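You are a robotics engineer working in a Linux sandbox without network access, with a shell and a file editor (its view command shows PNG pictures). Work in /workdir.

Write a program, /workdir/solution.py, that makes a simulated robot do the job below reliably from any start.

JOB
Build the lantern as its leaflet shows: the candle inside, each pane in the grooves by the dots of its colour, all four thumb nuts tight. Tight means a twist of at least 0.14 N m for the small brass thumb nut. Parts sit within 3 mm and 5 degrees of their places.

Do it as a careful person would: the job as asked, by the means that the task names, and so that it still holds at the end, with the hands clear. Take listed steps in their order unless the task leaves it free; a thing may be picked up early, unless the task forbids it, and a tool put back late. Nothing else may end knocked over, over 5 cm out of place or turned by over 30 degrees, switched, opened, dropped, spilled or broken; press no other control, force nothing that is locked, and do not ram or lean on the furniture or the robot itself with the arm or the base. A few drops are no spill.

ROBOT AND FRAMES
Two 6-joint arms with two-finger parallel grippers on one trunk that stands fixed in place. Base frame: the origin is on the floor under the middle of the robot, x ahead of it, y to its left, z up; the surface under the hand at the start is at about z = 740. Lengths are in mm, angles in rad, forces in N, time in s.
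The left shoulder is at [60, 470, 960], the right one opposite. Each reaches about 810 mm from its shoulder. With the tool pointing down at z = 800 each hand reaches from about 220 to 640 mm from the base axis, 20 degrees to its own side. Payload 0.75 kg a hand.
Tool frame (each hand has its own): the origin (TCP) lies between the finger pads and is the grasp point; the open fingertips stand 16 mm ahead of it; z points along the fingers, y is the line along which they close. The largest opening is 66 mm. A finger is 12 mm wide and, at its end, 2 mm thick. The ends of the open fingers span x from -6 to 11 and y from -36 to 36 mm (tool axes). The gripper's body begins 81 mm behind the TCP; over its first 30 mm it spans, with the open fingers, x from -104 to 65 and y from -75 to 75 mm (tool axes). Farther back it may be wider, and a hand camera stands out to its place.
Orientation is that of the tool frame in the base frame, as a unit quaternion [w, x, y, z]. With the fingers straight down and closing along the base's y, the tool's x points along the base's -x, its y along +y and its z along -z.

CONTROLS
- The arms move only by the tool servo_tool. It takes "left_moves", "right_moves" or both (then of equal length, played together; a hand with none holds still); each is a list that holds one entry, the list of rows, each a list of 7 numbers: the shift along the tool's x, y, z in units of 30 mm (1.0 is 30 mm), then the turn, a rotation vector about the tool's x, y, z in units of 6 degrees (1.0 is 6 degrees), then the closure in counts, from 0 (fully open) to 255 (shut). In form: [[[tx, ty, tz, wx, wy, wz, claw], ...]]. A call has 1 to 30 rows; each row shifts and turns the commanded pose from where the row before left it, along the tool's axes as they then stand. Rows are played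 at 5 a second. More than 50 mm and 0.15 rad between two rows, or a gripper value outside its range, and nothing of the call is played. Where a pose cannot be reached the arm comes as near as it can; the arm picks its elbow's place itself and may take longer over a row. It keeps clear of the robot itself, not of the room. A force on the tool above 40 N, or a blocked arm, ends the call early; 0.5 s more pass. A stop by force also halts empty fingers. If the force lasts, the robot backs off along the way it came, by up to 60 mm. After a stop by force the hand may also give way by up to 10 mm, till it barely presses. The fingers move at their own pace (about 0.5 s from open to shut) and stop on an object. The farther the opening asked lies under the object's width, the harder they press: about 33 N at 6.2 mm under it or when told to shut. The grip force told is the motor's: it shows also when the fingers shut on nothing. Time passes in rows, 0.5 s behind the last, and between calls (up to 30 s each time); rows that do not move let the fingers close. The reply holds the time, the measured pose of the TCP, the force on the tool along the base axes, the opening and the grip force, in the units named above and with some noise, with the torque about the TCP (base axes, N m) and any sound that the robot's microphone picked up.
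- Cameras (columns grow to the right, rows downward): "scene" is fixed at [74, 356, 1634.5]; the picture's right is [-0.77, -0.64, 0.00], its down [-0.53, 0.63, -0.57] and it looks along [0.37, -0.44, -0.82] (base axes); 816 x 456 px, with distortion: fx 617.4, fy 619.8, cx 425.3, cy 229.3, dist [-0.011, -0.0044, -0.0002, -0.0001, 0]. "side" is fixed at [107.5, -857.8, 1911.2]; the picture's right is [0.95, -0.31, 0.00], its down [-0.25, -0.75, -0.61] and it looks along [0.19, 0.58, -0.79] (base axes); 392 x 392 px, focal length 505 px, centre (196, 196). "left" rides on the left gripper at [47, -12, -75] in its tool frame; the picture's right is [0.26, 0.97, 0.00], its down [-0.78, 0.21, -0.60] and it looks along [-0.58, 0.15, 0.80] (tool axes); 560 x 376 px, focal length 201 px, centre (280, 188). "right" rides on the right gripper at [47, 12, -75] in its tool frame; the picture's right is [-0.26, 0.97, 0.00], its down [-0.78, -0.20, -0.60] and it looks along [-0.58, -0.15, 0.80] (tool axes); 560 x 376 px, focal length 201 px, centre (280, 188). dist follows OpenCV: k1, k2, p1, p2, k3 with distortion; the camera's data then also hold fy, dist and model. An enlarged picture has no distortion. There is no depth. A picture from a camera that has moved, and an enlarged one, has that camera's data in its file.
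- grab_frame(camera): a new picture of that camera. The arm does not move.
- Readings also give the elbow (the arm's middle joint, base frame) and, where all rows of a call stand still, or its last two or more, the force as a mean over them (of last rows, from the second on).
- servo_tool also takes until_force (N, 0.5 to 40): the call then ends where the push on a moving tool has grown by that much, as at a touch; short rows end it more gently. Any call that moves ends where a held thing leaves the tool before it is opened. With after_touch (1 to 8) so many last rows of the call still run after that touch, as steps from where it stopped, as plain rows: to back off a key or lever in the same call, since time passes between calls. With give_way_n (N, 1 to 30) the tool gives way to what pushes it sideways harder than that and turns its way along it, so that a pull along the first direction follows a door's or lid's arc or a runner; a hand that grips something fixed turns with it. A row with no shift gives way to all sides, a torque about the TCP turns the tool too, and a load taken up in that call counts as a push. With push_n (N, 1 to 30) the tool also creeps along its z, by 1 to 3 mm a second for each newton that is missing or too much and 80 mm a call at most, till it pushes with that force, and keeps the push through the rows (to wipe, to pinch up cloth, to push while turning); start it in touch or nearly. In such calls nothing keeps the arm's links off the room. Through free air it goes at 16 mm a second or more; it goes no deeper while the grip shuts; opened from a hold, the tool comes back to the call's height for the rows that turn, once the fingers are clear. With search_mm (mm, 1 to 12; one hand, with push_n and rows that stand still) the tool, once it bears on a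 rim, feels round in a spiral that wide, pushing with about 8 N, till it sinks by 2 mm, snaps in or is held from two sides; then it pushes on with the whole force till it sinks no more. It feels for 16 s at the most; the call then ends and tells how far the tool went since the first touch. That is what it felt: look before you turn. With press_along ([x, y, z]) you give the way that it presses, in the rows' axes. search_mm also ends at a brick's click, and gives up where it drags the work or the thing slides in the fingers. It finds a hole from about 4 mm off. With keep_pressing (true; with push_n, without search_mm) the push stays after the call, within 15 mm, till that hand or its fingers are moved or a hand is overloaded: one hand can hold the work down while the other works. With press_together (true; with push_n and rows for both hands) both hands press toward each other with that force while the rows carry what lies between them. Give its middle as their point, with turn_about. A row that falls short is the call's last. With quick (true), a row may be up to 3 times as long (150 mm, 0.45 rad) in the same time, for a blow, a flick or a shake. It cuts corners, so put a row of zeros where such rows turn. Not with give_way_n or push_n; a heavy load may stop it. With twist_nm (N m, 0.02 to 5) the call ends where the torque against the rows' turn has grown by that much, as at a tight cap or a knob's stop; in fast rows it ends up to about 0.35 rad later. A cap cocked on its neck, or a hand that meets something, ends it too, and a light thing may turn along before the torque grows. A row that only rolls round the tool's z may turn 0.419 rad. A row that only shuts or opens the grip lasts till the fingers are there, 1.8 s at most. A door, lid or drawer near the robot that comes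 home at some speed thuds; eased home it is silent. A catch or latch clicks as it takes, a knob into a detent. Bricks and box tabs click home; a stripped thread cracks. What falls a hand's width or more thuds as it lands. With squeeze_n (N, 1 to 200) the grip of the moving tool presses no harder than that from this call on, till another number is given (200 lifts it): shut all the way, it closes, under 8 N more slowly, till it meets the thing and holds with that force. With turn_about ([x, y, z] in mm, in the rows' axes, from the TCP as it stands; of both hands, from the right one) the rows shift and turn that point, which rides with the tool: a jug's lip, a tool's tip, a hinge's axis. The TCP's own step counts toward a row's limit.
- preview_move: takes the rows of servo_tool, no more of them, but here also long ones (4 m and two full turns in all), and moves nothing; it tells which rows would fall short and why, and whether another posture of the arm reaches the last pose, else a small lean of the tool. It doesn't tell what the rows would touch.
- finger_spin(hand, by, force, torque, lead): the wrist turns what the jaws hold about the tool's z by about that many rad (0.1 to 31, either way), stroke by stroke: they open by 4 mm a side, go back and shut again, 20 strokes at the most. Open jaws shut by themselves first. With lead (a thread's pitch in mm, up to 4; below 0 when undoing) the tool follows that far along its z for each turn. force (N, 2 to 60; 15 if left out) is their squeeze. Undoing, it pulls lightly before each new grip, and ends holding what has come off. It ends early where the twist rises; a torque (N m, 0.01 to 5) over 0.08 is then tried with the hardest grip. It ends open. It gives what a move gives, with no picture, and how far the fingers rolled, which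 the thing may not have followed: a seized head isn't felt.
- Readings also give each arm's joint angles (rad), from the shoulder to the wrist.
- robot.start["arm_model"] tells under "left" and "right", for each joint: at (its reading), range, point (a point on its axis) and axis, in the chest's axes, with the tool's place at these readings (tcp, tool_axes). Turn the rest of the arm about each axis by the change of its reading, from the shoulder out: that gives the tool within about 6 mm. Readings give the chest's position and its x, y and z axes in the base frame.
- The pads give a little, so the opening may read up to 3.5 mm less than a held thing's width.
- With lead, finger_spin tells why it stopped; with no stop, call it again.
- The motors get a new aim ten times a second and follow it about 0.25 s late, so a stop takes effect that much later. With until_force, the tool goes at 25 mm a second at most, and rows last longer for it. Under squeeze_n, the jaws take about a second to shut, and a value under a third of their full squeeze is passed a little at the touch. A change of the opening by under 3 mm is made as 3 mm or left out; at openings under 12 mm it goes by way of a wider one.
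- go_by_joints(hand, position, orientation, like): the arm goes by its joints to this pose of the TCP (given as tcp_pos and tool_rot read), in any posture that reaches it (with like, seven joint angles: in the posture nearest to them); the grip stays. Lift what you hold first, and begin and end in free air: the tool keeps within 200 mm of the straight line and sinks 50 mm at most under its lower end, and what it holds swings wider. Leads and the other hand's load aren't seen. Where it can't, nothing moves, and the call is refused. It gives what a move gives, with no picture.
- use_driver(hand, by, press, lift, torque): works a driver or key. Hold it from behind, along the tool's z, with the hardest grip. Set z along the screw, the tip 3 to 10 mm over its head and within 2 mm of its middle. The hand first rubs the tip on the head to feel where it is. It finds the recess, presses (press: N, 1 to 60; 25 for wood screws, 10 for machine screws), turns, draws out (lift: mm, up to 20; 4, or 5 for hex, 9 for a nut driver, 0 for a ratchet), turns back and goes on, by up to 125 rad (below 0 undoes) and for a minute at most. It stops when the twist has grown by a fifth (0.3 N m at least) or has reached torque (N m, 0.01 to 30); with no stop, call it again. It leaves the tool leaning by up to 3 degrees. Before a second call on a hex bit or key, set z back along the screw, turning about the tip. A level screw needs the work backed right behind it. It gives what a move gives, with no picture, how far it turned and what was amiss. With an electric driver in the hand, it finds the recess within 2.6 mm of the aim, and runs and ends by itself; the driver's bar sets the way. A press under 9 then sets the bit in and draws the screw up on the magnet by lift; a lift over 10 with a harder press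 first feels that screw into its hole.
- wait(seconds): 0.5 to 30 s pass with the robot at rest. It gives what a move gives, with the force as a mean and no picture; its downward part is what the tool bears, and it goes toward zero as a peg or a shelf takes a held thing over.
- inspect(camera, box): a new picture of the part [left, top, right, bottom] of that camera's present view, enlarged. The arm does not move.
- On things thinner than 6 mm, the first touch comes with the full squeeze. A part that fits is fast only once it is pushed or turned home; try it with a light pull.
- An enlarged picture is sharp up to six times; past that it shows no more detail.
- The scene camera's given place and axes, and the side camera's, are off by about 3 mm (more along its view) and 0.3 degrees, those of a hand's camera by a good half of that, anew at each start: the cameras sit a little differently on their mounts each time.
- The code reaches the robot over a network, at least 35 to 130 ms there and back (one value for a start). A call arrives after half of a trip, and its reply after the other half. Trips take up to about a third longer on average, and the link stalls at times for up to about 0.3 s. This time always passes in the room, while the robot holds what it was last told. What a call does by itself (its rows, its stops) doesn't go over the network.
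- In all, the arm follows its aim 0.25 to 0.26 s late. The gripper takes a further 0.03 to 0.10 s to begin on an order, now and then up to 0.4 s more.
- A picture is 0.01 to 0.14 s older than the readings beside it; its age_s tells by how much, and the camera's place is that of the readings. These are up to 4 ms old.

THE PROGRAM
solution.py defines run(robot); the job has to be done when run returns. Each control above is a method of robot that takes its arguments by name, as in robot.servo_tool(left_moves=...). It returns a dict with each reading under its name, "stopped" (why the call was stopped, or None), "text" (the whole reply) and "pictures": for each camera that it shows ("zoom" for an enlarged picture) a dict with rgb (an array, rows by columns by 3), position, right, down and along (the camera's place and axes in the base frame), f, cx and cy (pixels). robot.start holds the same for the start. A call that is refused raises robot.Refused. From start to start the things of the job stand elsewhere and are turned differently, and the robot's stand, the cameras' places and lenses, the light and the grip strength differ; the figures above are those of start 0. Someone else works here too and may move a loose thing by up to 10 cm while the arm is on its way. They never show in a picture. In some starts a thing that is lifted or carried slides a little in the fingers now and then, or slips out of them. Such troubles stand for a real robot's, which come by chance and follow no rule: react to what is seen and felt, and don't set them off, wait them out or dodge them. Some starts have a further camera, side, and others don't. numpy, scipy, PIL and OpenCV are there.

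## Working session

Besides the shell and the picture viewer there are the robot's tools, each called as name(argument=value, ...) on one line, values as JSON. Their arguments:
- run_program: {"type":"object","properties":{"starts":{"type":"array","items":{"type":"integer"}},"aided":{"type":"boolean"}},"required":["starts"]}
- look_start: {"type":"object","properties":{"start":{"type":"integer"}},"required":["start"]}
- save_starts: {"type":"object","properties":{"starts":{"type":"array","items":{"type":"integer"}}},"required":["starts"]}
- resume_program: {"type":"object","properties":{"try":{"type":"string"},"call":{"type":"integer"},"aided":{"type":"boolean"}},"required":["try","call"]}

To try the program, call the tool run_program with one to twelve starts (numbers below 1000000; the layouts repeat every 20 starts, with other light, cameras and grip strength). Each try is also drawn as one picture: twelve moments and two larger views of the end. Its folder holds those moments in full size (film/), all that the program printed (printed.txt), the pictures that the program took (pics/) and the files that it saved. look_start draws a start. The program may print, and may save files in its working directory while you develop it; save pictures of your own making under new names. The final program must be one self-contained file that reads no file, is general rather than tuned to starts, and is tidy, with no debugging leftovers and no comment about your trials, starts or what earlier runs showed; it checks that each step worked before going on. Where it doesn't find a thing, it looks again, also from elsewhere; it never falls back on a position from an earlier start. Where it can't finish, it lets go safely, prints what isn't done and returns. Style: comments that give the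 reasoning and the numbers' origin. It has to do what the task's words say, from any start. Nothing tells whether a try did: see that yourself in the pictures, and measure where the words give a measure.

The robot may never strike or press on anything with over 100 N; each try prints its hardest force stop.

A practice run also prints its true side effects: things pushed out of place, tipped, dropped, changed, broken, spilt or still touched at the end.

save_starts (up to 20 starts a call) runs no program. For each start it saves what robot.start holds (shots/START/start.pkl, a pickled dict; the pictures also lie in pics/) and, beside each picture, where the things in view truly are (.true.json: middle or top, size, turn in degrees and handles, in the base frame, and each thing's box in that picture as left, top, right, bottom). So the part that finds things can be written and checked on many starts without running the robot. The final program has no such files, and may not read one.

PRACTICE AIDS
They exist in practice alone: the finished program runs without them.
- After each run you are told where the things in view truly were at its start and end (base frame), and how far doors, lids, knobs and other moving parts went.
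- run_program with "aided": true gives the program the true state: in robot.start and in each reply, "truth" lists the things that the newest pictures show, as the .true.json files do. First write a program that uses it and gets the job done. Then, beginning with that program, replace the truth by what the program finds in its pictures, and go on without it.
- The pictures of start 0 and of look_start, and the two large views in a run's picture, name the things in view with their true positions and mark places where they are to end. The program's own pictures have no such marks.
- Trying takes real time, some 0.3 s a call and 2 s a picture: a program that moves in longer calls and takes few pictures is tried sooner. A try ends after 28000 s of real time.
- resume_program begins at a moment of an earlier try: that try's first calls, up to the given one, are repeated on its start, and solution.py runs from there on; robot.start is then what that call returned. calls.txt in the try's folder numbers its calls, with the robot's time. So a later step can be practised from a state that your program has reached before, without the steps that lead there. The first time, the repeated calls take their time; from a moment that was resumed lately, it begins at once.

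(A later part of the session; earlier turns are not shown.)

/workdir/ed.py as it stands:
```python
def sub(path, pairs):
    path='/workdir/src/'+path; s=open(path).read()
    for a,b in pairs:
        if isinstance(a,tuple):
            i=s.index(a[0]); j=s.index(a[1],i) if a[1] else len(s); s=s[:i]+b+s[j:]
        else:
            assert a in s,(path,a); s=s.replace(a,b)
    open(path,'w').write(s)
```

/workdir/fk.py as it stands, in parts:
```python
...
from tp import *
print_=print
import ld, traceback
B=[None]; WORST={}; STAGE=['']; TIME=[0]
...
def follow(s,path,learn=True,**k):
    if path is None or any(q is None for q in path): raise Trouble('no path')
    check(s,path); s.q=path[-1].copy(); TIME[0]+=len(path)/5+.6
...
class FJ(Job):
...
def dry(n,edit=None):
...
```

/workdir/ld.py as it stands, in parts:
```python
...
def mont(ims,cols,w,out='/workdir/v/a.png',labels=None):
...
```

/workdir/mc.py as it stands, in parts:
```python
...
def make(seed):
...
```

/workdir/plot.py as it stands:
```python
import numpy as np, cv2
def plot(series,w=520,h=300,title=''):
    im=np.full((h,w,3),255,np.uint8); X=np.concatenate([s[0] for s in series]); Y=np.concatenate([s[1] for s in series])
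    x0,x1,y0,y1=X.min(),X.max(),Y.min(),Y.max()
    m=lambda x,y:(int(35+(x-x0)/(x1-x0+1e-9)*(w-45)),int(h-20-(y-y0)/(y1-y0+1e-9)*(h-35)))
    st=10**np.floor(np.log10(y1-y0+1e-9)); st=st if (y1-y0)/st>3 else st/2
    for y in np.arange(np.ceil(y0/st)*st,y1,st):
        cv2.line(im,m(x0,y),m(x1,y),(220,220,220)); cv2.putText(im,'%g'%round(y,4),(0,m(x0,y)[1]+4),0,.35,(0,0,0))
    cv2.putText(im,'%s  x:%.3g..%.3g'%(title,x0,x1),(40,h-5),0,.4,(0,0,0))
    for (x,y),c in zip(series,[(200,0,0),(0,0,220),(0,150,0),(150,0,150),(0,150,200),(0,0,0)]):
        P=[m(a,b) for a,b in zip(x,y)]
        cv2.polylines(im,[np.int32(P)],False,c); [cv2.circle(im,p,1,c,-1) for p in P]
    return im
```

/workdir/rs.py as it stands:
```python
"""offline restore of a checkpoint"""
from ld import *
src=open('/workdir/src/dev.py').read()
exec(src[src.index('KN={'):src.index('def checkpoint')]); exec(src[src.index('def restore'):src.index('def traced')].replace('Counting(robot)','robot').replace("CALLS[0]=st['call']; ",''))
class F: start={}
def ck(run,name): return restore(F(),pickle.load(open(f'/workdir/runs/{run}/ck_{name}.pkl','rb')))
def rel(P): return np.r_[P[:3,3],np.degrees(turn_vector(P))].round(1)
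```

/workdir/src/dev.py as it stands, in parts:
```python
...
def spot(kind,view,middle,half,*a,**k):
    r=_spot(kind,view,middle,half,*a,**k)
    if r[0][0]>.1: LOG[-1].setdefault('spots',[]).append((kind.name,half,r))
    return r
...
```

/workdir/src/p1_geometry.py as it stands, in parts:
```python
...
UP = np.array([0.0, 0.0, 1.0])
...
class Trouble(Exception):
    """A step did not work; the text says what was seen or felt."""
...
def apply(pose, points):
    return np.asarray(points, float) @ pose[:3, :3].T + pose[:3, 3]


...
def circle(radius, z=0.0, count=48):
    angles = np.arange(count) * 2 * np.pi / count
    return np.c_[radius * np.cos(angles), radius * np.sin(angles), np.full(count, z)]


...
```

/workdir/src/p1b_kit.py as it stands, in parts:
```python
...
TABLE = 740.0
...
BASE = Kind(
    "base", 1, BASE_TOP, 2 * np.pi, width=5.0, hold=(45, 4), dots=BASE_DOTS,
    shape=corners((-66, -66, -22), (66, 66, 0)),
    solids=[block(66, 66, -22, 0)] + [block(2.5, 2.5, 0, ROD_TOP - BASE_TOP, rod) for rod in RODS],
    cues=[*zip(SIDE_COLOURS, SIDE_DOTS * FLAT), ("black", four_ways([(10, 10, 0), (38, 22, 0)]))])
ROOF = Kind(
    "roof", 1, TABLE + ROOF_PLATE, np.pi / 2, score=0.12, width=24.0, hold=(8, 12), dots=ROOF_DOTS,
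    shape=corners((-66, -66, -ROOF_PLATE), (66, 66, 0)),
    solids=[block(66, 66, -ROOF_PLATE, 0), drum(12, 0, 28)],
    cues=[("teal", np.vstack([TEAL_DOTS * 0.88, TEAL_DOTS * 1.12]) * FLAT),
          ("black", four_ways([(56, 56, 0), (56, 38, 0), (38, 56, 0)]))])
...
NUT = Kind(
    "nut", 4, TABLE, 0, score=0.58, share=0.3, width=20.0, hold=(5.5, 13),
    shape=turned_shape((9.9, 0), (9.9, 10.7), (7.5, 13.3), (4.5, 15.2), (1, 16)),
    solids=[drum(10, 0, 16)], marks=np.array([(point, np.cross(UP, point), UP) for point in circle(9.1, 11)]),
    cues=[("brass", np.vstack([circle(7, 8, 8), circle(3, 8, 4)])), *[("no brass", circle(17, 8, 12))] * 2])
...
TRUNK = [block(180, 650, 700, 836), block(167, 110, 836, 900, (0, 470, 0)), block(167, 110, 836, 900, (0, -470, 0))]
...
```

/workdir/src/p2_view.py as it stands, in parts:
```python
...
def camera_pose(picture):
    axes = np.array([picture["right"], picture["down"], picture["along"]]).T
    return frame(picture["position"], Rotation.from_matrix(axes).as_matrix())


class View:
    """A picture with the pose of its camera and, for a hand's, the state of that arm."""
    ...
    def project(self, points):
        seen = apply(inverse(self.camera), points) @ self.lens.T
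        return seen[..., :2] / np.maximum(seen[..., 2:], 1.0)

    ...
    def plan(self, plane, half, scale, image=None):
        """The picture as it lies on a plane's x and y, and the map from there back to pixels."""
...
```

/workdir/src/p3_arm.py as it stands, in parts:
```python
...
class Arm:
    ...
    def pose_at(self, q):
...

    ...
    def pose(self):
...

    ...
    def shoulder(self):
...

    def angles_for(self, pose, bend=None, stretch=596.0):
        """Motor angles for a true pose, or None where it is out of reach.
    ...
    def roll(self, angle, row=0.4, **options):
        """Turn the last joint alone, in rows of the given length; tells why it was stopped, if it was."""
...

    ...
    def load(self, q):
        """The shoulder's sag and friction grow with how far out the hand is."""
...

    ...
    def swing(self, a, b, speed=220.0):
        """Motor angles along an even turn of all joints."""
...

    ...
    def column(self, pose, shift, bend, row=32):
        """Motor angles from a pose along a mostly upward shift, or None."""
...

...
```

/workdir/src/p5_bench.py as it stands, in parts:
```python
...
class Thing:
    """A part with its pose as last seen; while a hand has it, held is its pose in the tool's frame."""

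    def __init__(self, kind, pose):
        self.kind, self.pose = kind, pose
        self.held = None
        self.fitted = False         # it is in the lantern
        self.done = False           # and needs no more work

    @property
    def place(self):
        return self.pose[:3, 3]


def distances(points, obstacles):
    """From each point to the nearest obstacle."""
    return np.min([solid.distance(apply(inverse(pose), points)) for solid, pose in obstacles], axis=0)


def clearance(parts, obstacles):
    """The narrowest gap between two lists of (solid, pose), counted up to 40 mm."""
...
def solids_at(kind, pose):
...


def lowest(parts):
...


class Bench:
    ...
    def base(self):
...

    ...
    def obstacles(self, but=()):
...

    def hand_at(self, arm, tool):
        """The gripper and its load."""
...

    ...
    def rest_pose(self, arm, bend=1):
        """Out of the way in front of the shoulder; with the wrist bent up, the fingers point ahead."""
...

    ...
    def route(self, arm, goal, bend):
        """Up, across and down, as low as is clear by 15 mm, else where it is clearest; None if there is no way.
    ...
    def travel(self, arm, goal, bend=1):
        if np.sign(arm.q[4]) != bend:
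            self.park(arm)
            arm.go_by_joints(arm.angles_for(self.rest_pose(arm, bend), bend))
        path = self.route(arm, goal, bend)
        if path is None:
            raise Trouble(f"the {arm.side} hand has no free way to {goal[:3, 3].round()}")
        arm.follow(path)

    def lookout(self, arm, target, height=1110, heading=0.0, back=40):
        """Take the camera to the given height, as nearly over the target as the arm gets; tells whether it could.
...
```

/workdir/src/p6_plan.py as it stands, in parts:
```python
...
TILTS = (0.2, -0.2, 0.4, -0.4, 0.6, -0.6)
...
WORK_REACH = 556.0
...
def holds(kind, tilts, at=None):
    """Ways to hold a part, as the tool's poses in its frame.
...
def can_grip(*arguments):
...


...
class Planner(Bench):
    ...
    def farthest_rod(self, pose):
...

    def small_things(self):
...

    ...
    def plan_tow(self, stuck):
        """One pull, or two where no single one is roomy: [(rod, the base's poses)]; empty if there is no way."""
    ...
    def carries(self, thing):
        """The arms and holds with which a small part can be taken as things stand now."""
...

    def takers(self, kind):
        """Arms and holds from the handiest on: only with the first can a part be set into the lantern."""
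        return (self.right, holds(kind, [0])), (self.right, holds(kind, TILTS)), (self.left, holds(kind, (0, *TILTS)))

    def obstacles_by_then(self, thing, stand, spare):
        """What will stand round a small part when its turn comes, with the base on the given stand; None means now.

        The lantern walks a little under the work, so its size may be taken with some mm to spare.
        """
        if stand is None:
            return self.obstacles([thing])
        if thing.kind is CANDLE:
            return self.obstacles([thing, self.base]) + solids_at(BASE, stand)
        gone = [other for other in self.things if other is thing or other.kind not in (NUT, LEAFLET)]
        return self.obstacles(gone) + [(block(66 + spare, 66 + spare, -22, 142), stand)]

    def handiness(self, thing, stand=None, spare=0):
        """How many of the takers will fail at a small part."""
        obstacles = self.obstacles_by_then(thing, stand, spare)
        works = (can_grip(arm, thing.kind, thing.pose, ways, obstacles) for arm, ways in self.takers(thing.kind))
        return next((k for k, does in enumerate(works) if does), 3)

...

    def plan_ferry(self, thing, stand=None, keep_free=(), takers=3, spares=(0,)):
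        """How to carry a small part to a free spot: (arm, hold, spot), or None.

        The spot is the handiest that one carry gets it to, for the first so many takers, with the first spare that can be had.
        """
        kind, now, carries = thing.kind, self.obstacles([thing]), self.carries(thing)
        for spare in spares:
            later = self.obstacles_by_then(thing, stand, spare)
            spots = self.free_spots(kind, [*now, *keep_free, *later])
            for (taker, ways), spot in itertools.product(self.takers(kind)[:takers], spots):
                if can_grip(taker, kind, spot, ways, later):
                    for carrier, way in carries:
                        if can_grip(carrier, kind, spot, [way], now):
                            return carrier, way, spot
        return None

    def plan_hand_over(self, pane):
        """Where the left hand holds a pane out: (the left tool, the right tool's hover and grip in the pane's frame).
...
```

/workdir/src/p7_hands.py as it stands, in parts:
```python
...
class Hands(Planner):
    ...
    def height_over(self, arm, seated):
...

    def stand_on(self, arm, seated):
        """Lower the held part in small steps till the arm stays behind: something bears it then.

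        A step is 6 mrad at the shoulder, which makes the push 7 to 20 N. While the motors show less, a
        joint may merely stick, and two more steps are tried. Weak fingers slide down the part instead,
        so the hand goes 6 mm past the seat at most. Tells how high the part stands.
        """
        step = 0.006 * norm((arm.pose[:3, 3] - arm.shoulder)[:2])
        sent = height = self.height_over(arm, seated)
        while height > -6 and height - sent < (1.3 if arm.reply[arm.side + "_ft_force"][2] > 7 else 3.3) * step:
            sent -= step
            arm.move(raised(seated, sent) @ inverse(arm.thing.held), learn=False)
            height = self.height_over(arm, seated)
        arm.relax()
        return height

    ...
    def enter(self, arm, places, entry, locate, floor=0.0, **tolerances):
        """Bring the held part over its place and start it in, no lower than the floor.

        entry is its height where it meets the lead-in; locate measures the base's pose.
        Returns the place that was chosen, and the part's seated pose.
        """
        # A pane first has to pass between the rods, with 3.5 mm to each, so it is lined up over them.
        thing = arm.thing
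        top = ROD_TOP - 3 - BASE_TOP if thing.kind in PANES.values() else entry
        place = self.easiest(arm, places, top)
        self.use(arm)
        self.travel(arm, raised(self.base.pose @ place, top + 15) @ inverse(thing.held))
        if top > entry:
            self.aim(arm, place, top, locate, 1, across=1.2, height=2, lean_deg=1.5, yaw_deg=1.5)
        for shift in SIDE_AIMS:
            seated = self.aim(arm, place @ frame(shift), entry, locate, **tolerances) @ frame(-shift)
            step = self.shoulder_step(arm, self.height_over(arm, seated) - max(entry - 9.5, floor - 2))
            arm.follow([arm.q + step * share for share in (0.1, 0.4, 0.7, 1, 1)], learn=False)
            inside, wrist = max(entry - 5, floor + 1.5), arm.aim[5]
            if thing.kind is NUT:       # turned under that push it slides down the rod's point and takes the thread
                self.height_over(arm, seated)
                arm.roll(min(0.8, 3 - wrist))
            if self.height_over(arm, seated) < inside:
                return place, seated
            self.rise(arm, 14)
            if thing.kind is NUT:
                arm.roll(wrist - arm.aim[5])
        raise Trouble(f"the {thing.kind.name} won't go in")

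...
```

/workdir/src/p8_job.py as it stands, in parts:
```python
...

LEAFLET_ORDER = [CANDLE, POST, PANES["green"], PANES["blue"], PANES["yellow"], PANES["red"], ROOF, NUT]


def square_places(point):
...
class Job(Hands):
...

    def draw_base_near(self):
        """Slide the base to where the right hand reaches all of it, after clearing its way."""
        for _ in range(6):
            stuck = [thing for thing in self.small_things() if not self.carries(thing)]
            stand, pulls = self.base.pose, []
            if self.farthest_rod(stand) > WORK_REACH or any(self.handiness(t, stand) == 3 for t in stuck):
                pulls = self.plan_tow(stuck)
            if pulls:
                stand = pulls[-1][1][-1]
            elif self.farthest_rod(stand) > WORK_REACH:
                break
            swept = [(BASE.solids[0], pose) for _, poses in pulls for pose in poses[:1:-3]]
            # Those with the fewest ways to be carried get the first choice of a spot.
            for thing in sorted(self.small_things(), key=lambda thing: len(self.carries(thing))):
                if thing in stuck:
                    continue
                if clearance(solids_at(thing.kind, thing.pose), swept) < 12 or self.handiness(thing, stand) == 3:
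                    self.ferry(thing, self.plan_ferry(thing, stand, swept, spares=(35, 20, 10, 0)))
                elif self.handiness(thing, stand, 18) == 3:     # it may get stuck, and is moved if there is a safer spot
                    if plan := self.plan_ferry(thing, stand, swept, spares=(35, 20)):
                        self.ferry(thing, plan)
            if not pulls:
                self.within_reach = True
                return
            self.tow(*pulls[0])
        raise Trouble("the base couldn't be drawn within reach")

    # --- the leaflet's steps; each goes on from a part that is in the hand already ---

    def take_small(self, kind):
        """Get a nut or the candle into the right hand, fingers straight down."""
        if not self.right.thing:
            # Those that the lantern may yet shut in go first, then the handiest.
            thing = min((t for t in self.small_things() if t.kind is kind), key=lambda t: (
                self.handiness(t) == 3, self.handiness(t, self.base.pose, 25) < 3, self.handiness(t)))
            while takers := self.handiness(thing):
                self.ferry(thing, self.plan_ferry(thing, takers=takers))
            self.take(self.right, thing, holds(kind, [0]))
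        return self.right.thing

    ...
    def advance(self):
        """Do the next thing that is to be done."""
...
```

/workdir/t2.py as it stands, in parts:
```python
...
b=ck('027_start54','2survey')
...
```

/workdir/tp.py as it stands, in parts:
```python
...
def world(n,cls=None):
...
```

```bash
cd /workdir && cat > t3.py <<'E'
from mc import *
import t2
n,e=make(100); b=dry(n,e)
pane=b.left.thing
print(pane.kind.name, b.left.pose[:3,3].round(), np.round(b.left.q,2), b.right.pose[:3,3].round())
giver,hover,grip=b.plan_hand_over(pane)
print(giver.round(2), b.left.angles_for(giver,-1).round(2))
arm=b.left
other_hand=b.hand_at(b.right,b.right.pose); obstacles=b.obstacles()+other_hand
for top in np.arange(min(arm.pose[2, 3], giver[2, 3]), 1160, 20):
    up, down = (arm.column(pose, UP * max(top - pose[2, 3], 0), -1) for pose in (arm.pose, giver))
    g=[]
    if up and down:
        for q in up[-1:] + arm.swing(up[-1], down[-1], 100):
            hand = b.hand_at(arm, arm.pose_at(q)); g.append((round(lowest(hand)-TABLE-5),round(clearance(hand,obstacles))))
    print(round(top),bool(up),bool(down),g)
E
sed -n 1,30p t2.py; python3 t3.py | grep -v "A nut"
```

```text
from rs import *
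import plot
b=ck('027_start54','2survey')
def drawb(b,extra=(),out='v/a.png'):
    im=np.full((700,1250,3),255,np.uint8); px=lambda p:np.c_[500-p[:,1],750-p[:,0]].round().astype(np.int32)
    for col,ss in (((200,200,200),b.table),((255,0,0),[(TRUNK[0],np.eye(4))]),((0,0,0),b.obstacles()),((0,0,255),extra)):
        for s,p in ss: cv2.polylines(im,[cv2.convexHull(px(apply(p,s.points)))],True,col,1)
    cv2.circle(im,tuple(px(b.right.shoulder[None])[0]),556,(0,200,0),1)
    cv2.imwrite(out,im)
drawb(b); print(rel(b.all_of(LEAFLET)[0].pose), b.farthest_rod(b.base.pose))
[649.  -44.2 740.    0.    0.    0.6] 702.1956318862846
0 !! yellow pane Trouble('the left hand has no free way to [389.  16. 862.]') set_pane set_pane hand_over travel tows 1 over -2 ferries 5 sim 495 cpu 18 {'green pane': (2, 'r', [292.0, -109.0, 855.0])}
yellow pane [401. 426. 860.] [ 0.15  0.03  2.71  0.07 -0.52 -0.04] [ 290. -420. 1020.]
[[ -0.12   0.96   0.26 389.38]
 [  0.4    0.28  -0.87  16.3 ]
 [ -0.91   0.    -0.42 862.06]
 [  0.     0.     0.     1.  ]] [ 0.79  0.56  1.92 -0.86 -0.61  0.54]
860 True True [(41, 20), (42, 21), (43, 15), (45, 6), (47, -1), (49, 6), (51, 2), (52, -1), (53, -2), (54, -2), (55, -1), (55, 1), (56, 5), (56, 9), (55, 15), (55, 22), (54, 30), (53, 39), (51, 40), (50, 40), (48, 40), (46, 40), (44, 33), (43, 29)]
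880 True True [(61, 29), (62, 27), (64, 23), (67, 9), (69, -1), (71, 11), (73, 10), (75, 7), (77, 5), (78, 5), (78, 6), (79, 8), (79, 11), (79, 16), (78, 21), (77, 28), (76, 36), (75, 40), (73, 40), (70, 40), (68, 40), (64, 40), (62, 38), (61, 35)]
900 True True [(81, 40), (82, 38), (85, 29), (88, 12), (91, -1), (94, 9), (96, 18), (99, 15), (100, 13), (102, 12), (103, 12), (103, 14), (104, 18), (104, 22), (103, 28), (102, 35), (100, 38), (98, 40), (96, 40), (93, 40), (89, 40), (85, 40), (82, 39), (81, 35)]
920 False True []
940 False True []
960 False True []
980 False True []
1000 False True []
1020 False True []
1040 False True []
1060 False True []
1080 False True []
1100 False True []
1120 False True []
1140 False True []
1160 False True []
```

```bash
cd /workdir && python3 - <<'E'
from ed import sub
sub('p5_bench.py',[("""        path = self.route(arm, goal, bend)
        if path is None:
            raise Trouble(f"the {arm.side} hand has no free way""","""        path = self.route(arm, goal, bend)
        if path is None and (detour := self.route(arm, self.rest_pose(arm, bend), bend)):
            arm.follow(detour)
            path = self.route(arm, goal, bend)
        if path is None:
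            raise Trouble(f"the {arm.side} hand has no free way""")])
sub('p7_hands.py',[("""                self.height_over(arm, seated)
                arm.roll(min(0.8""","""                arm.roll(min(0.8""")])
sub('../fk.py',[("print_=print","import builtins; _p=builtins.print\ndef _q(*a,**k):\n    if not(a and str(a[0]).startswith('A nut')): _p(*a,**k)\nbuiltins.print=_q")])
E
./build.sh src/dev.py src/e6.py; cat tp.py | head -30; cat > t3.py <<'E'
from mc import *
import plot
def drawb(b,extra=(),out='v/a.png'):
    im=np.full((700,1250,3),255,np.uint8); px=lambda p:np.c_[500-p[:,1],750-p[:,0]].round().astype(np.int32)
    for col,ss in (((200,200,200),b.table),((255,0,0),[(TRUNK[0],np.eye(4))]),((0,0,0),b.obstacles()),((0,0,255),extra)):
        for s,p in ss: cv2.polylines(im,[cv2.convexHull(px(apply(p,s.points)))],True,col,1)
    cv2.circle(im,tuple(px(b.right.shoulder[None])[0]),556,(0,200,0),1)
    return im
ims=[]
_f=FJ.ferry
def ferry(s,t,plan):
    if not ims: ims.append(drawb(s))
    print('ferry',STAGE[0],t.kind.name,t.place[:2].round(),plan and (plan[0].side,plan[2][:2,3]))
    if plan is None: ims.append(drawb(s))
    _f(s,t,plan)
FJ.ferry=ferry
_t=FJ.tow
def tow(s,rod,poses):
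    print('tow',poses[0][:2,3].round(),poses[-1][:2,3].round()); _t(s,rod,poses); ims.append(drawb(s))
FJ.tow=tow
if __name__=='__main__':
    for seed in map(int,sys.argv[1:]):
        ims.clear(); b=dry(*make(seed)); ims.append(drawb(b))
        cv2.imwrite('v/a.png',np.vstack([i[100:620,200:1150] for i in ims[:3]]))
E
python3 t3.py 100 130
```

```text
from ld import *
import time
class Fake:
    def __init__(s,n): s.start=pickle.load(open(f'/workdir/shots/{n}/start.pkl','rb'))
def add(b,k,p):
    b.things.append(Thing(k,p)); b.holders+=[(k.holder,p)]*bool(k.holder)
def world(n,cls=None):
    b=(cls or Planner)(Fake(n)); L=layout(n)
    for k,ps in L.items():
        for p in ps: add(b,k,p)
    front=min(apply(p,s.points)[:,0].min() for s,p in b.obstacles())
    add(b,LEAFLET,upright(max(front+275,max(t.place[0] for t in b.all_of(POST))+50),L[BASE][0][1,3],TABLE)); 
    b.table=b.find_table(); return b
ferry tow nut [ 387. -156.] ('right', array([ 396., -316.]))
ferry tow nut [305. -59.] ('right', array([ 380., -220.]))
ferry tow nut [265. -52.] ('right', array([ 236., -204.]))
ferry tow nut [ 283. -144.] ('right', array([ 348., -188.]))
tow [372.  71.] [293. -51.]
ferry candle candle [324. 221.] ('left', array([412., -28.]))
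ferry nut nut [ 236. -204.] ('right', array([ 252., -300.]))
0 ok tows 1 over -2 ferries 6 sim 801 cpu 24 {'green pane': (2, 'r', [292.0, -109.0, 855.0]), 'yellow pane': (2, 'r', [288.0, -13.0, 855.0]), 'red pane': (2, 'r', [338.0, -59.0, 855.0])}
ferry tow nut [523. -82.] ('right', array([396.,  84.]))
ferry tow nut [ 475. -202.] ('right', array([380., 132.]))
ferry tow nut [ 406. -138.] ('right', array([ 508., -204.]))
ferry tow nut [391. -68.] ('left', array([396., 196.]))
ferry tow candle [394.  26.] ('left', array([428., 116.]))
tow [542.  25.] [ 395. -125.]
ferry candle candle [428. 116.] ('left', array([412., -12.]))
ferry nut nut [380. 132.] ('right', array([ 396., -316.]))
ferry nut nut [396.  84.] ('right', array([ 396., -316.]))
ferry nut nut [396. 196.] ('left', array([396.,   4.]))
ferry nut nut [ 508. -204.] None
10 !! nut Trouble("the nut can't be carried to a free spot") set_nut start_nut take_small ferry ferry ferry tows 1 over 41 ferries 10 sim 861 cpu 64 {}
```

View /workdir/v/a.png

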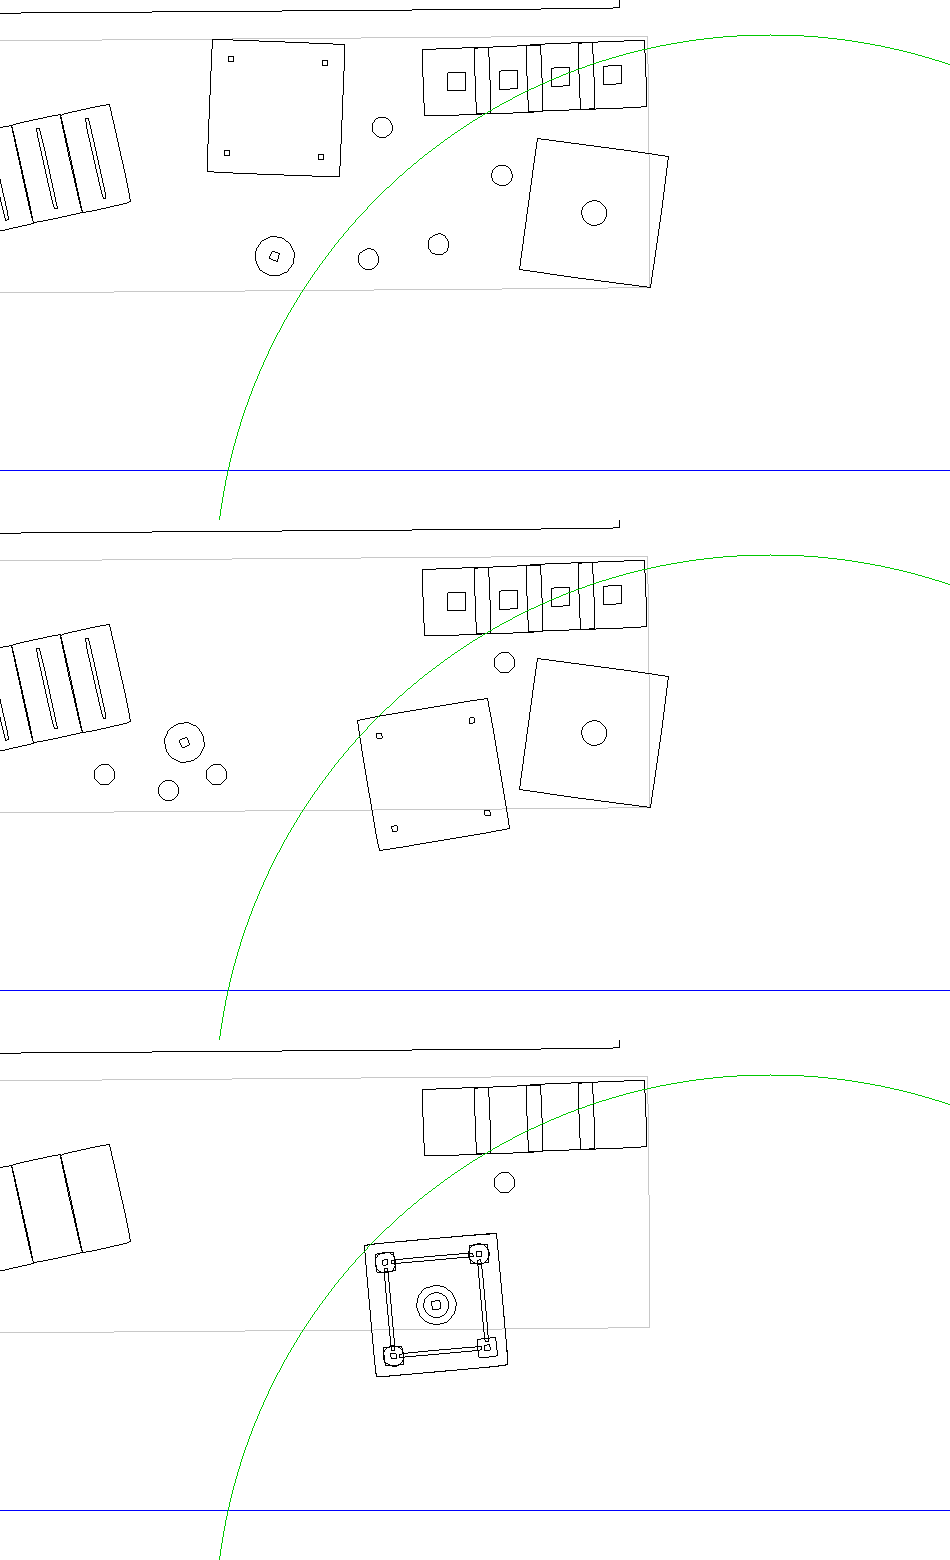

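```bash
cd /workdir && (python3 fk.py 0 1 2 3 4 5 6 7 8 9 > o1.txt &  python3 fk.py 10 11 12 13 14 15 16 17 18 19 > o2.txt; wait); cat o1.txt o2.txt | cut -c1-150
```

```text
0 ok tows 1 over -28 ferries 3 sim 712 cpu 22 {}
1 ok tows 1 over -2 ferries 3 sim 720 cpu 20 {}
2 ok tows 1 over -2 ferries 5 sim 778 cpu 22 {}
3 ok tows 1 over 3 ferries 5 sim 761 cpu 25 {'yellow pane': (2, 'r', [333.0, -142.0, 855.0]), 'red pane': (2, 'r', [292.0, -88.0, 855.0])}
4 ok tows 1 over 43 ferries 12 sim 954 cpu 87 {}
5 ok tows 1 over 2 ferries 2 sim 698 cpu 18 {}
6 ok tows 1 over -22 ferries 4 sim 736 cpu 23 {}
7 ok tows 1 over -4 ferries 6 sim 803 cpu 17 {}
8 ok tows 1 over 20 ferries 11 sim 946 cpu 37 {}
9 ok tows 2 over -3 ferries 5 sim 791 cpu 51 {}
10 ok tows 1 over 3 ferries 8 sim 878 cpu 29 {}
11 ok tows 1 over -23 ferries 4 sim 745 cpu 23 {}
12 ok tows 1 over -44 ferries 4 sim 741 cpu 23 {}
13 !! tow Trouble("the nut can't be carried to a free spot") draw_base_near ferry ferry tows 0 over 0 ferries 3 sim 50 cpu 22 {}
14 ok tows 3 over 24 ferries 8 sim 913 cpu 34 {}
15 ok tows 1 over 14 ferries 8 sim 879 cpu 36 {'tow': (3, 'l', [255.0, 123.0, 760.0]), 'yellow pane': (2, 'r', [277.0, -1.0, 855.0])}
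16 ok tows 1 over 23 ferries 5 sim 739 cpu 20 {}
17 ok tows 1 over 5 ferries 9 sim 868 cpu 30 {}
18 ok tows 1 over 1 ferries 8 sim 849 cpu 63 {}
19 ok tows 1 over -2 ferries 9 sim 903 cpu 37 {}
```

```bash
cd /workdir && cat src/e10.py; cat rs.py; cat ld.py | head -40
```

```text
def ty(b):
    n=[t['yaw'] for t in b.robot.truth if 'nut' in t['name'] and t['centre'][2]>800 and norm(np.array(t['centre'][:2])-b.right.pose[:2,3])<40]
    r=[t['yaw'] for t in b.robot.truth if 'roof' in t['name']]
    return round((n[0]-r[0]+180)%360-180,1) if n and r else None
def tq(b,arm,n=5):
    T=[arm.wrist_torque()]
    for _ in range(n): arm.read(b.robot.wait(seconds=.5)); T.append(arm.wrist_torque())
    return np.mean(T)
def st(b,arm,tag,n=0):
    T=tq(b,arm,n); r=arm.reply; F=arm.pose[:3,:3].T@r['right_ft_force']
    note('X',tag,f"q5 {arm.q[5]:.3f} lag {1e3*(arm.aim[5]-arm.q[5]):.0f} T {T:.3f} F {F.round(0)} w {arm.width} yaw",ty(b))
def regrip(b,arm,nut,q6,height=18.5,dx=0,shut=True):
    arm.set_fingers(NUT.width+12); arm.roll(q6-arm.aim[5]); b.look_at_nut(arm,nut); arm.look()
    goal=frame((*nut.place[:2],ROOF_TOP+height),tool_axes(bearing(arm.pose[:3,1])-np.pi/2))@frame((dx,0,0))
    arm.trim(goal,across=0.6,height=0.7,lean_deg=1.5,yaw_deg=9); arm.relax()
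    if shut: arm.set_fingers(0)
    st(b,arm,f'  regrip {apply(inverse(arm.pose),nut.place).round(1)}')
def rows(b,arm,spec,**k):
    mv=[[0,0,0,0,0,float(a/np.radians(6)),float(255*(1-o/66))] for a,o in spec]
    arm.aim=arm.aim+np.eye(6)[5]*sum(a for a,o in spec); arm.opening=spec[-1][1]
    if arm.read(b.robot.servo_tool(right_moves=[mv],**k))['stopped']: arm.aim=arm.q.copy()
def run(robot):
    b=restore(robot,pickle.loads(base64.b64decode(STATE))); arm=b.right
    for a in b.arms: a.read(robot.start)
    def yaw(tag):
        arm.look(); note('X',tag,'yaw',ty(b),'w',arm.width,f'T {arm.wrist_torque():.3f} clock {arm.reply["clock"]:.0f}')
    def centre(q6):
        arm.set_fingers(NUT.width+12); arm.roll(q6-arm.aim[5]); b.look_at_nut(arm,nut)
        was=apply(inverse(arm.pose),nut.place).round(1)
        goal=frame((*nut.place[:2],ROOF_TOP+18),tool_axes(bearing(arm.pose[:3,1])-np.pi/2))
        if norm(goal[:3,3]-arm.pose[:3,3])>1.2: arm.trim(goal,across=0.7,height=1,lean_deg=1.5,yaw_deg=9,tries=6); arm.relax()
        note('X   centre',was,apply(inverse(arm.pose),nut.place).round(1),nut.place.round(1))
    def base():
        t=[t for t in b.robot.truth if 'roof' in t['name']]; return t and (t[0]['centre'],t[0]['yaw'])
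    def lean(n,speed,gain=0.4,down=0.0):
        start=arm.q.copy(); P0=arm.pose; T=[]; D=[]; ref=start+b.shoulder_step(arm,down); a0=arm.aim.copy()
        for k in range(n):
            aim=arm.aim-gain*(arm.q-ref); aim[5]=arm.aim[5]+speed*3.5+(.03 if k==0 else 0)
            arm.send(np.linspace(arm.aim,aim,16)[1:]); T.append(f'{arm.wrist_torque()*1e3:.0f}'); D.append((arm.pose-P0)[:3,3].round(1))
            note('Y',D[-1],'dq',((arm.q-start)*1e3).round()[:5],'lag',((arm.q-arm.aim)*1e3).round()[:5],T[-1],arm.width)
        yaw(f'lean {speed} {gain} T '+' '.join(T)+f' drift {D[1]} {D[n//2]} {D[-1]} {base()}')
    try:
        nut=[n for n in b.all_of(NUT) if n.fitted and not n.done][0]
        for speed,gain in ((.008,0),(.008,.4),(.03,.4),(.008,.4),(.03,.4)):
            b.grip_nut_anew(arm,nut); lean(12 if speed<.02 else 6,speed,gain)
        b.grip_nut_anew(arm,nut); yaw(f'end {base()}')
    finally: dump(b)
"""offline restore of a checkpoint"""
from ld import *
src=open('/workdir/src/dev.py').read()
exec(src[src.index('KN={'):src.index('def checkpoint')]); exec(src[src.index('def restore'):src.index('def traced')].replace('Counting(robot)','robot').replace("CALLS[0]=st['call']; ",''))
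class F: start={}
def ck(run,name): return restore(F(),pickle.load(open(f'/workdir/runs/{run}/ck_{name}.pkl','rb')))
def rel(P): return np.r_[P[:3,3],np.degrees(turn_vector(P))].round(1)
import pickle,glob,sys
exec(''.join(open(f).read() for f in sorted(glob.glob('/workdir/src/p*.py'),key=lambda f:f.split('_')[0])))
np.set_printoptions(precision=2,suppress=True,linewidth=200)
def mkview(d):
    v=View.__new__(View); v.__dict__.update(d)
    if v.rgb.ndim<3: v.rgb=cv2.imdecode(v.rgb,1)
    return v
def load(run):
    D=pickle.load(open(f'/workdir/runs/{run}/log.pkl','rb'))
    for l in D['log']: l['v']=mkview(l['view'])
    return D
def tagged(D,tag): return [l['v'] for l in D['log'] if l['tag']==tag]
def mont(ims,cols,w,out='/workdir/v/a.png',labels=None):
    o=[]
    for i,im in enumerate(ims):
        if im.ndim==2: im=np.dstack([np.clip(im*255 if im.max()<=1.001 else im,0,255).astype(np.uint8)]*3)
        h=int(round(im.shape[0]*w/im.shape[1]))
        im=cv2.resize(np.ascontiguousarray(im[...,::-1]),(w,h),interpolation=cv2.INTER_AREA if w<im.shape[1] else cv2.INTER_CUBIC)
        cv2.putText(im,str(labels[i] if labels else i),(4,14),0,0.5,(0,255,255),1); o.append(im)
    H=max(i.shape[0] for i in o); o=[np.pad(i,((0,H-i.shape[0]),(0,0),(0,0))) for i in o]
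    while len(o)%cols: o.append(np.zeros_like(o[0]))
    cv2.imwrite(out,np.vstack([np.hstack(o[k:k+cols]) for k in range(0,len(o),cols)]))
def gam(im,g=0.6): return (255*(im/255.)**g).astype(np.uint8)
def tru(D,name):
    return [upright(*t['centre'],np.radians(t['yaw'])) for t in D['start']['truth'] if name in t['name'] and 'holder' not in t['name'].replace(name,'')]
def grid(flat,half,scale,step=10,col=(255,0,255)):
    im=np.ascontiguousarray(flat); ov=im.copy()
    for k in np.arange(-int(half/step)*step,half+.1,step):
        p=int(round((k+half)*scale)); cv2.line(ov,(p,0),(p,im.shape[0]),col,1); cv2.line(ov,(0,p),(im.shape[1],p),col,1)
    im=cv2.addWeighted(im,.65,ov,.35,0)
    for k in np.arange(-int(half/step)*step,half+.1,step):
        p=int(round((k+half)*scale)); cv2.putText(im,'%g'%k,(p-8,im.shape[0]-4),0,.38,(0,255,0),1); cv2.putText(im,'%g'%k,(0,p+4),0,.38,(0,255,0),1)
    return im
def draw(v,segs,col=(255,0,255),im=None,z=1):
    im=cv2.resize(v.rgb,None,fx=z,fy=z,interpolation=cv2.INTER_CUBIC) if im is None else im
    for s in segs:
        p=((v.project(s)+.5)*z-.5)*16
        cv2.polylines(im,[p.round().astype(np.int32)],False,col,1,cv2.LINE_AA,4)
    return im
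def show_fit(v,P,shape,others=(),z=1,im=None,col=(255,0,255)):
```

```bash
cd /workdir && sed -i 's/b=dry(\*make(seed))/b=dry(*make(seed)) if seed>=100 else dry(seed)/' t3.py && python3 t3.py 13 && cp v/a.png v/b.png && python3 t3.py 4 && python3 -c "
import cv2,numpy as np
a,b=cv2.imread('v/b.png'),cv2.imread('v/a.png'); h=1040
cv2.imwrite('v/a.png',cv2.resize(np.hstack([a[:h],b[:h]]),None,fx=.75,fy=.75,interpolation=cv2.INTER_AREA))"
```

```text
ferry tow nut [554. -89.] ('right', array([348., 132.]))
ferry tow nut [ 398. -138.] ('right', array([ 444., -220.]))
ferry tow nut [440. -60.] None
13 !! tow Trouble("the nut can't be carried to a free spot") draw_base_near ferry ferry ferry tows 0 over 0 ferries 3 sim 50 cpu 24 {}
ferry tow nut [468. -72.] ('right', array([ 476., -204.]))
ferry tow nut [348. -85.] ('left', array([380., 164.]))
ferry tow nut [378.  36.] ('left', array([380., 228.]))
tow [493.  48.] [ 367. -108.]
ferry tow nut [ 476. -204.] ('right', array([428.,  52.]))
ferry candle candle [367.  95.] ('right', array([492., -92.]))
ferry nut nut [ 545. -125.] ('right', array([ 380., -316.]))
ferry nut nut [428.  52.] ('left', array([380.,  52.]))
ferry nut nut [380.  52.] ('right', array([ 380., -316.]))
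ferry nut nut [380. 164.] ('left', array([380.,  52.]))
ferry nut nut [380.  52.] ('right', array([ 380., -316.]))
ferry nut nut [380. 228.] ('left', array([380.,  52.]))
ferry nut nut [380.  52.] ('right', array([ 380., -316.]))
4 ok tows 1 over 43 ferries 12 sim 954 cpu 88 {}
```

View /workdir/v/a.png

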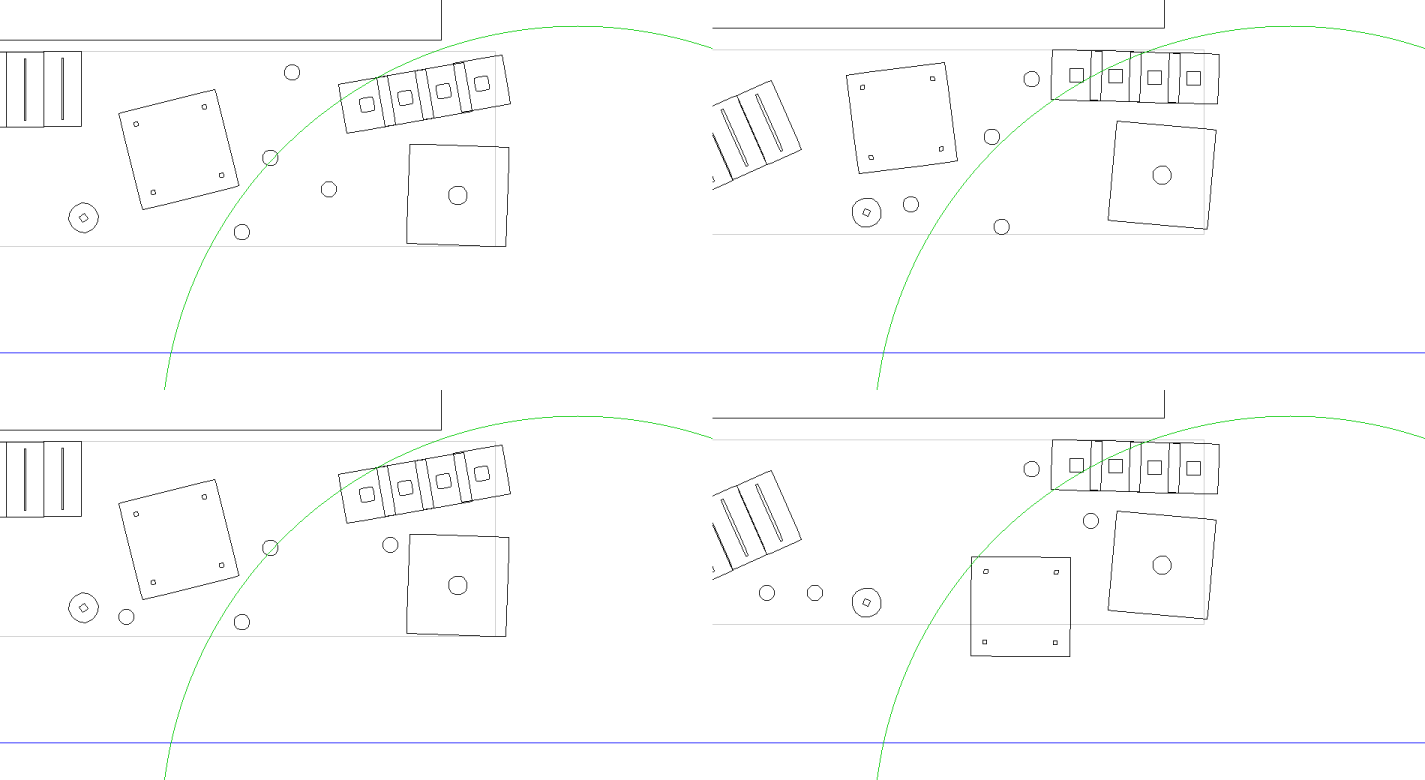

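```bash
cd /workdir && python3 - <<'E'
from ed import sub
sub('p8_job.py',[(("                if clearance(solids_at(thing.kind, thing.pose), swept) < 12","            if not pulls:\n                self.within"),
"""                if clearance(solids_at(thing.kind, thing.pose), swept) < 12 or self.handiness(thing, stand) == 3:
                    plan = self.plan_ferry(thing, stand, swept, spares=SPARES)
                    if plan is None:        # from a roomier spot it can be held in more ways
                        self.ferry(thing, self.plan_ferry(thing, takers=1))
                        plan = self.plan_ferry(thing, stand, swept, spares=SPARES)
                    self.ferry(thing, plan)
                elif self.handiness(thing, stand, 18) == 3:     # it may get stuck, and is moved if there is a safer spot
                    if plan := self.plan_ferry(thing, stand, swept, spares=SPARES[:2]):
                        self.ferry(thing, plan)
"""),
('''PANES["red"], ROOF, NUT]
''','''PANES["red"], ROOF, NUT]
SPARES = (35, 20, 10, 0)    # room to leave round the lantern, which walks by up to 20 mm under the work
''')])
E
python3 t3.py 13; python3 - <<'E'
import json,glob
t=json.load(open(sorted(glob.glob('/workdir/shots/4/pics/*scene.true.json'))[0]))
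t=t if isinstance(t,list) else t.get('things',t)
for x in t:
    if 'table' in x['name'] or 'base' in x['name']: print(x)
E
grep -n -i "table" t[0-9]*.py tab*.py | head
```

```text
ferry tow nut [554. -89.] ('right', array([348., 132.]))
ferry tow nut [ 398. -138.] ('right', array([ 444., -220.]))
ferry tow nut [440. -60.] ('right', array([ 364., -188.]))
ferry tow nut [ 364. -188.] None
13 !! tow Trouble("the nut can't be carried to a free spot") draw_base_near ferry ferry ferry tows 0 over 0 ferries 4 sim 72 cpu 33 {}
{'name': 'weighted lantern base', 'centre': [493.0, 48.0, 812.0], 'size': [132.0, 132.0, 144.0], 'yaw': -83.0, 'tilt': 0, 'foot_top_z': [740.0, 884.0], 'box': [448, 191, 516, 278]}
t2.py:6:    for col,ss in (((200,200,200),b.table),((255,0,0),[(TRUNK[0],np.eye(4))]),((0,0,0),b.obstacles()),((0,0,255),extra)):
t2b.py:3:    rim=np.vstack([apply(p,BASE_RIM) for p in poses[2:]]); print(round(c),rod,len(poses),rel(poses[-1]),distances(rim,b.table).max().round(),bool(b.tow_grip(rod,poses)))
t3.py:5:    for col,ss in (((200,200,200),b.table),((255,0,0),[(TRUNK[0],np.eye(4))]),((0,0,0),b.obstacles()),((0,0,255),extra)):
t6.py:4:    return np.array([(u*s+120)/.7-480+480,(v*s)/.7-480-80,TABLE])
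```

```bash
cd /workdir && python3 - <<'E'
from ed import sub
sub('p8_job.py',[(("    def draw_base_near(self):","    # --- the leaflet's steps"),
'''    def clear_way(self, things, stand, swept):
        """Carry off those of the small parts that the base would run into, or shut in on its new stand."""
        def carries_on(due):
            for thing in due:
                yield thing, self.plan_ferry(thing, stand, swept, spares=SPARES)
            # Else by way of a spot where the left hand, or the right one from straight above, gets at it.
            for taker, thing in itertools.product(self.takers(NUT)[::-2], due):
                if not can_grip(taker[0], thing.kind, thing.pose, holds(thing.kind, taker[1]), self.obstacles([thing])):
                    yield thing, self.plan_ferry(thing, takers=[taker])
            yield due[0], None

        for _ in range(12):
            due = [thing for thing in things if clearance(solids_at(thing.kind, thing.pose), swept) < 12
                   or self.handiness(thing, stand) == 3]
            if not due:
                break
            # Those with the fewest ways to be carried get the first choice of a spot.
            due.sort(key=lambda thing: len(self.carries(thing)))
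            self.ferry(*next((option for option in carries_on(due) if option[1]), (due[0], None)))
        else:
            raise Trouble("the base's way can't be cleared")
        for thing in things:
            if self.handiness(thing, stand, 18) == 3 and (plan := self.plan_ferry(thing, stand, swept, spares=SPARES[:2])):
                self.ferry(thing, plan)

    def draw_base_near(self):
        """Slide the base to where the right hand reaches all of it, after clearing its way."""
        for _ in range(6):
            stuck = [thing for thing in self.small_things() if not self.carries(thing)]
            stand, pulls = self.base.pose, []
            if self.farthest_rod(stand) > WORK_REACH or any(self.handiness(t, stand) == 3 for t in stuck):
                pulls = self.plan_tow(stuck)
            if pulls:
                stand = pulls[-1][1][-1]
            elif self.farthest_rod(stand) > WORK_REACH:
                break
            swept = [(BASE.solids[0], pose) for _, poses in pulls for pose in poses[:1:-3]]
            self.clear_way([thing for thing in self.small_things() if thing not in stuck], stand, swept)
            if not pulls:
                self.within_reach = True
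                return
            self.tow(*pulls[0])
        raise Trouble("the base couldn't be drawn within reach")

'''),
("            yield due[0], None\n",""),
("self.takers(NUT)[::-2], due","self.takers[::-2], due"),
("if not can_grip(taker[0], thing.kind, thing.pose, holds(thing.kind, taker[1]), self.obstacles([thing])):","if not self.can_take(taker, thing.kind, thing.pose, self.obstacles([thing])):"),
("""            while takers := self.handiness(thing):
                self.ferry(thing, self.plan_ferry(thing, takers=takers))""","""            while failing := self.handiness(thing):
                self.ferry(thing, self.plan_ferry(thing, takers=self.takers[:failing]))"""),
])
sub('p6_plan.py',[(("    def takers(self, kind):","    def obstacles_by_then"),
'''    @property
    def takers(self):
        """Arms and their tilts from the handiest on: only with the first can a part be set into the lantern."""
        return (self.right, [0]), (self.right, TILTS), (self.left, (0, *TILTS))

    def can_take(self, taker, kind, pose, obstacles):
        arm, tilts = taker
        return can_grip(arm, kind, pose, holds(kind, tilts), obstacles)

'''),
("works = (can_grip(arm, thing.kind, thing.pose, ways, obstacles) for arm, ways in self.takers(thing.kind))","works = (self.can_take(taker, thing.kind, thing.pose, obstacles) for taker in self.takers)"),
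("keep_free=(), takers=3, spares","keep_free=(), takers=None, spares"),
("The spot is the handiest that one carry gets it to, for the first so many takers, with the first spare that can be had.","The spot is the handiest for the given takers that one carry gets it to, with the first spare that can be had."),
("""            for (taker, ways), spot in itertools.product(self.takers(kind)[:takers], spots):
                if can_grip(taker, kind, spot, ways, later):""","""            for taker, spot in itertools.product(takers or self.takers, spots):
                if self.can_take(taker, kind, spot, later):"""),
])
E
python3 t3.py 13
```

```text
ferry tow nut [554. -89.] ('right', array([348., 132.]))
ferry tow nut [ 398. -138.] ('right', array([ 444., -220.]))
ferry tow nut [341. -22.] ('left', array([428., 180.]))
ferry tow nut [440. -60.] ('right', array([ 364., -140.]))
ferry tow nut [ 364. -140.] ('left', array([412., 244.]))
tow [451.  62.] [ 406. -120.]
ferry tow nut [ 444. -220.] ('right', array([364.,  36.]))
ferry candle candle [360. 189.] ('left', array([380., -12.]))
ferry nut nut [364.  36.] ('right', array([ 364., -316.]))
ferry nut nut [348. 132.] ('right', array([ 364., -316.]))
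ferry nut nut [428. 180.] ('left', array([364.,  20.]))
ferry nut nut [412. 244.] ('left', array([364.,  20.]))
13 ok tows 1 over 6 ferries 11 sim 967 cpu 65 {}
```

```bash
cd /workdir && cat > t4.py <<'E'
from fk import *
ims=[]
for n in (4,8,14,16):
    b=world(n,FJ); B[0]=b; b.first_stand=b.base.pose; STAGE[0]='tow'
    for a in b.arms: a.q=a.angles_for(b.rest_pose(a),1)
    b.advance()
    st=pickle.load(open(f'shots/{n}/start.pkl','rb')); p=st['pictures']['scene']
    v=View(p,camera_pose(p))
    X,Y=np.meshgrid(np.arange(650,200,-1.),np.arange(300,-450,-1.),indexing='ij')
    uv=v.project(np.c_[X.ravel(),Y.ravel(),np.full(X.size,TABLE)]).reshape(*X.shape,2).astype(np.float32)
    im=cv2.remap(p['rgb'],uv[...,0],uv[...,1],1); px=lambda p:np.c_[300-p[:,1],650-p[:,0]].round().astype(np.int32)
    im=np.ascontiguousarray(im)
    for s,P in b.table+[(BASE.solids[0],b.base.pose)]: cv2.polylines(im,[cv2.convexHull(px(apply(P,s.points)))],True,(255,0,0),1)
    ims.append(im)
mont(ims,2,700)
E
python3 t4.py
```

```text
(no output)
```

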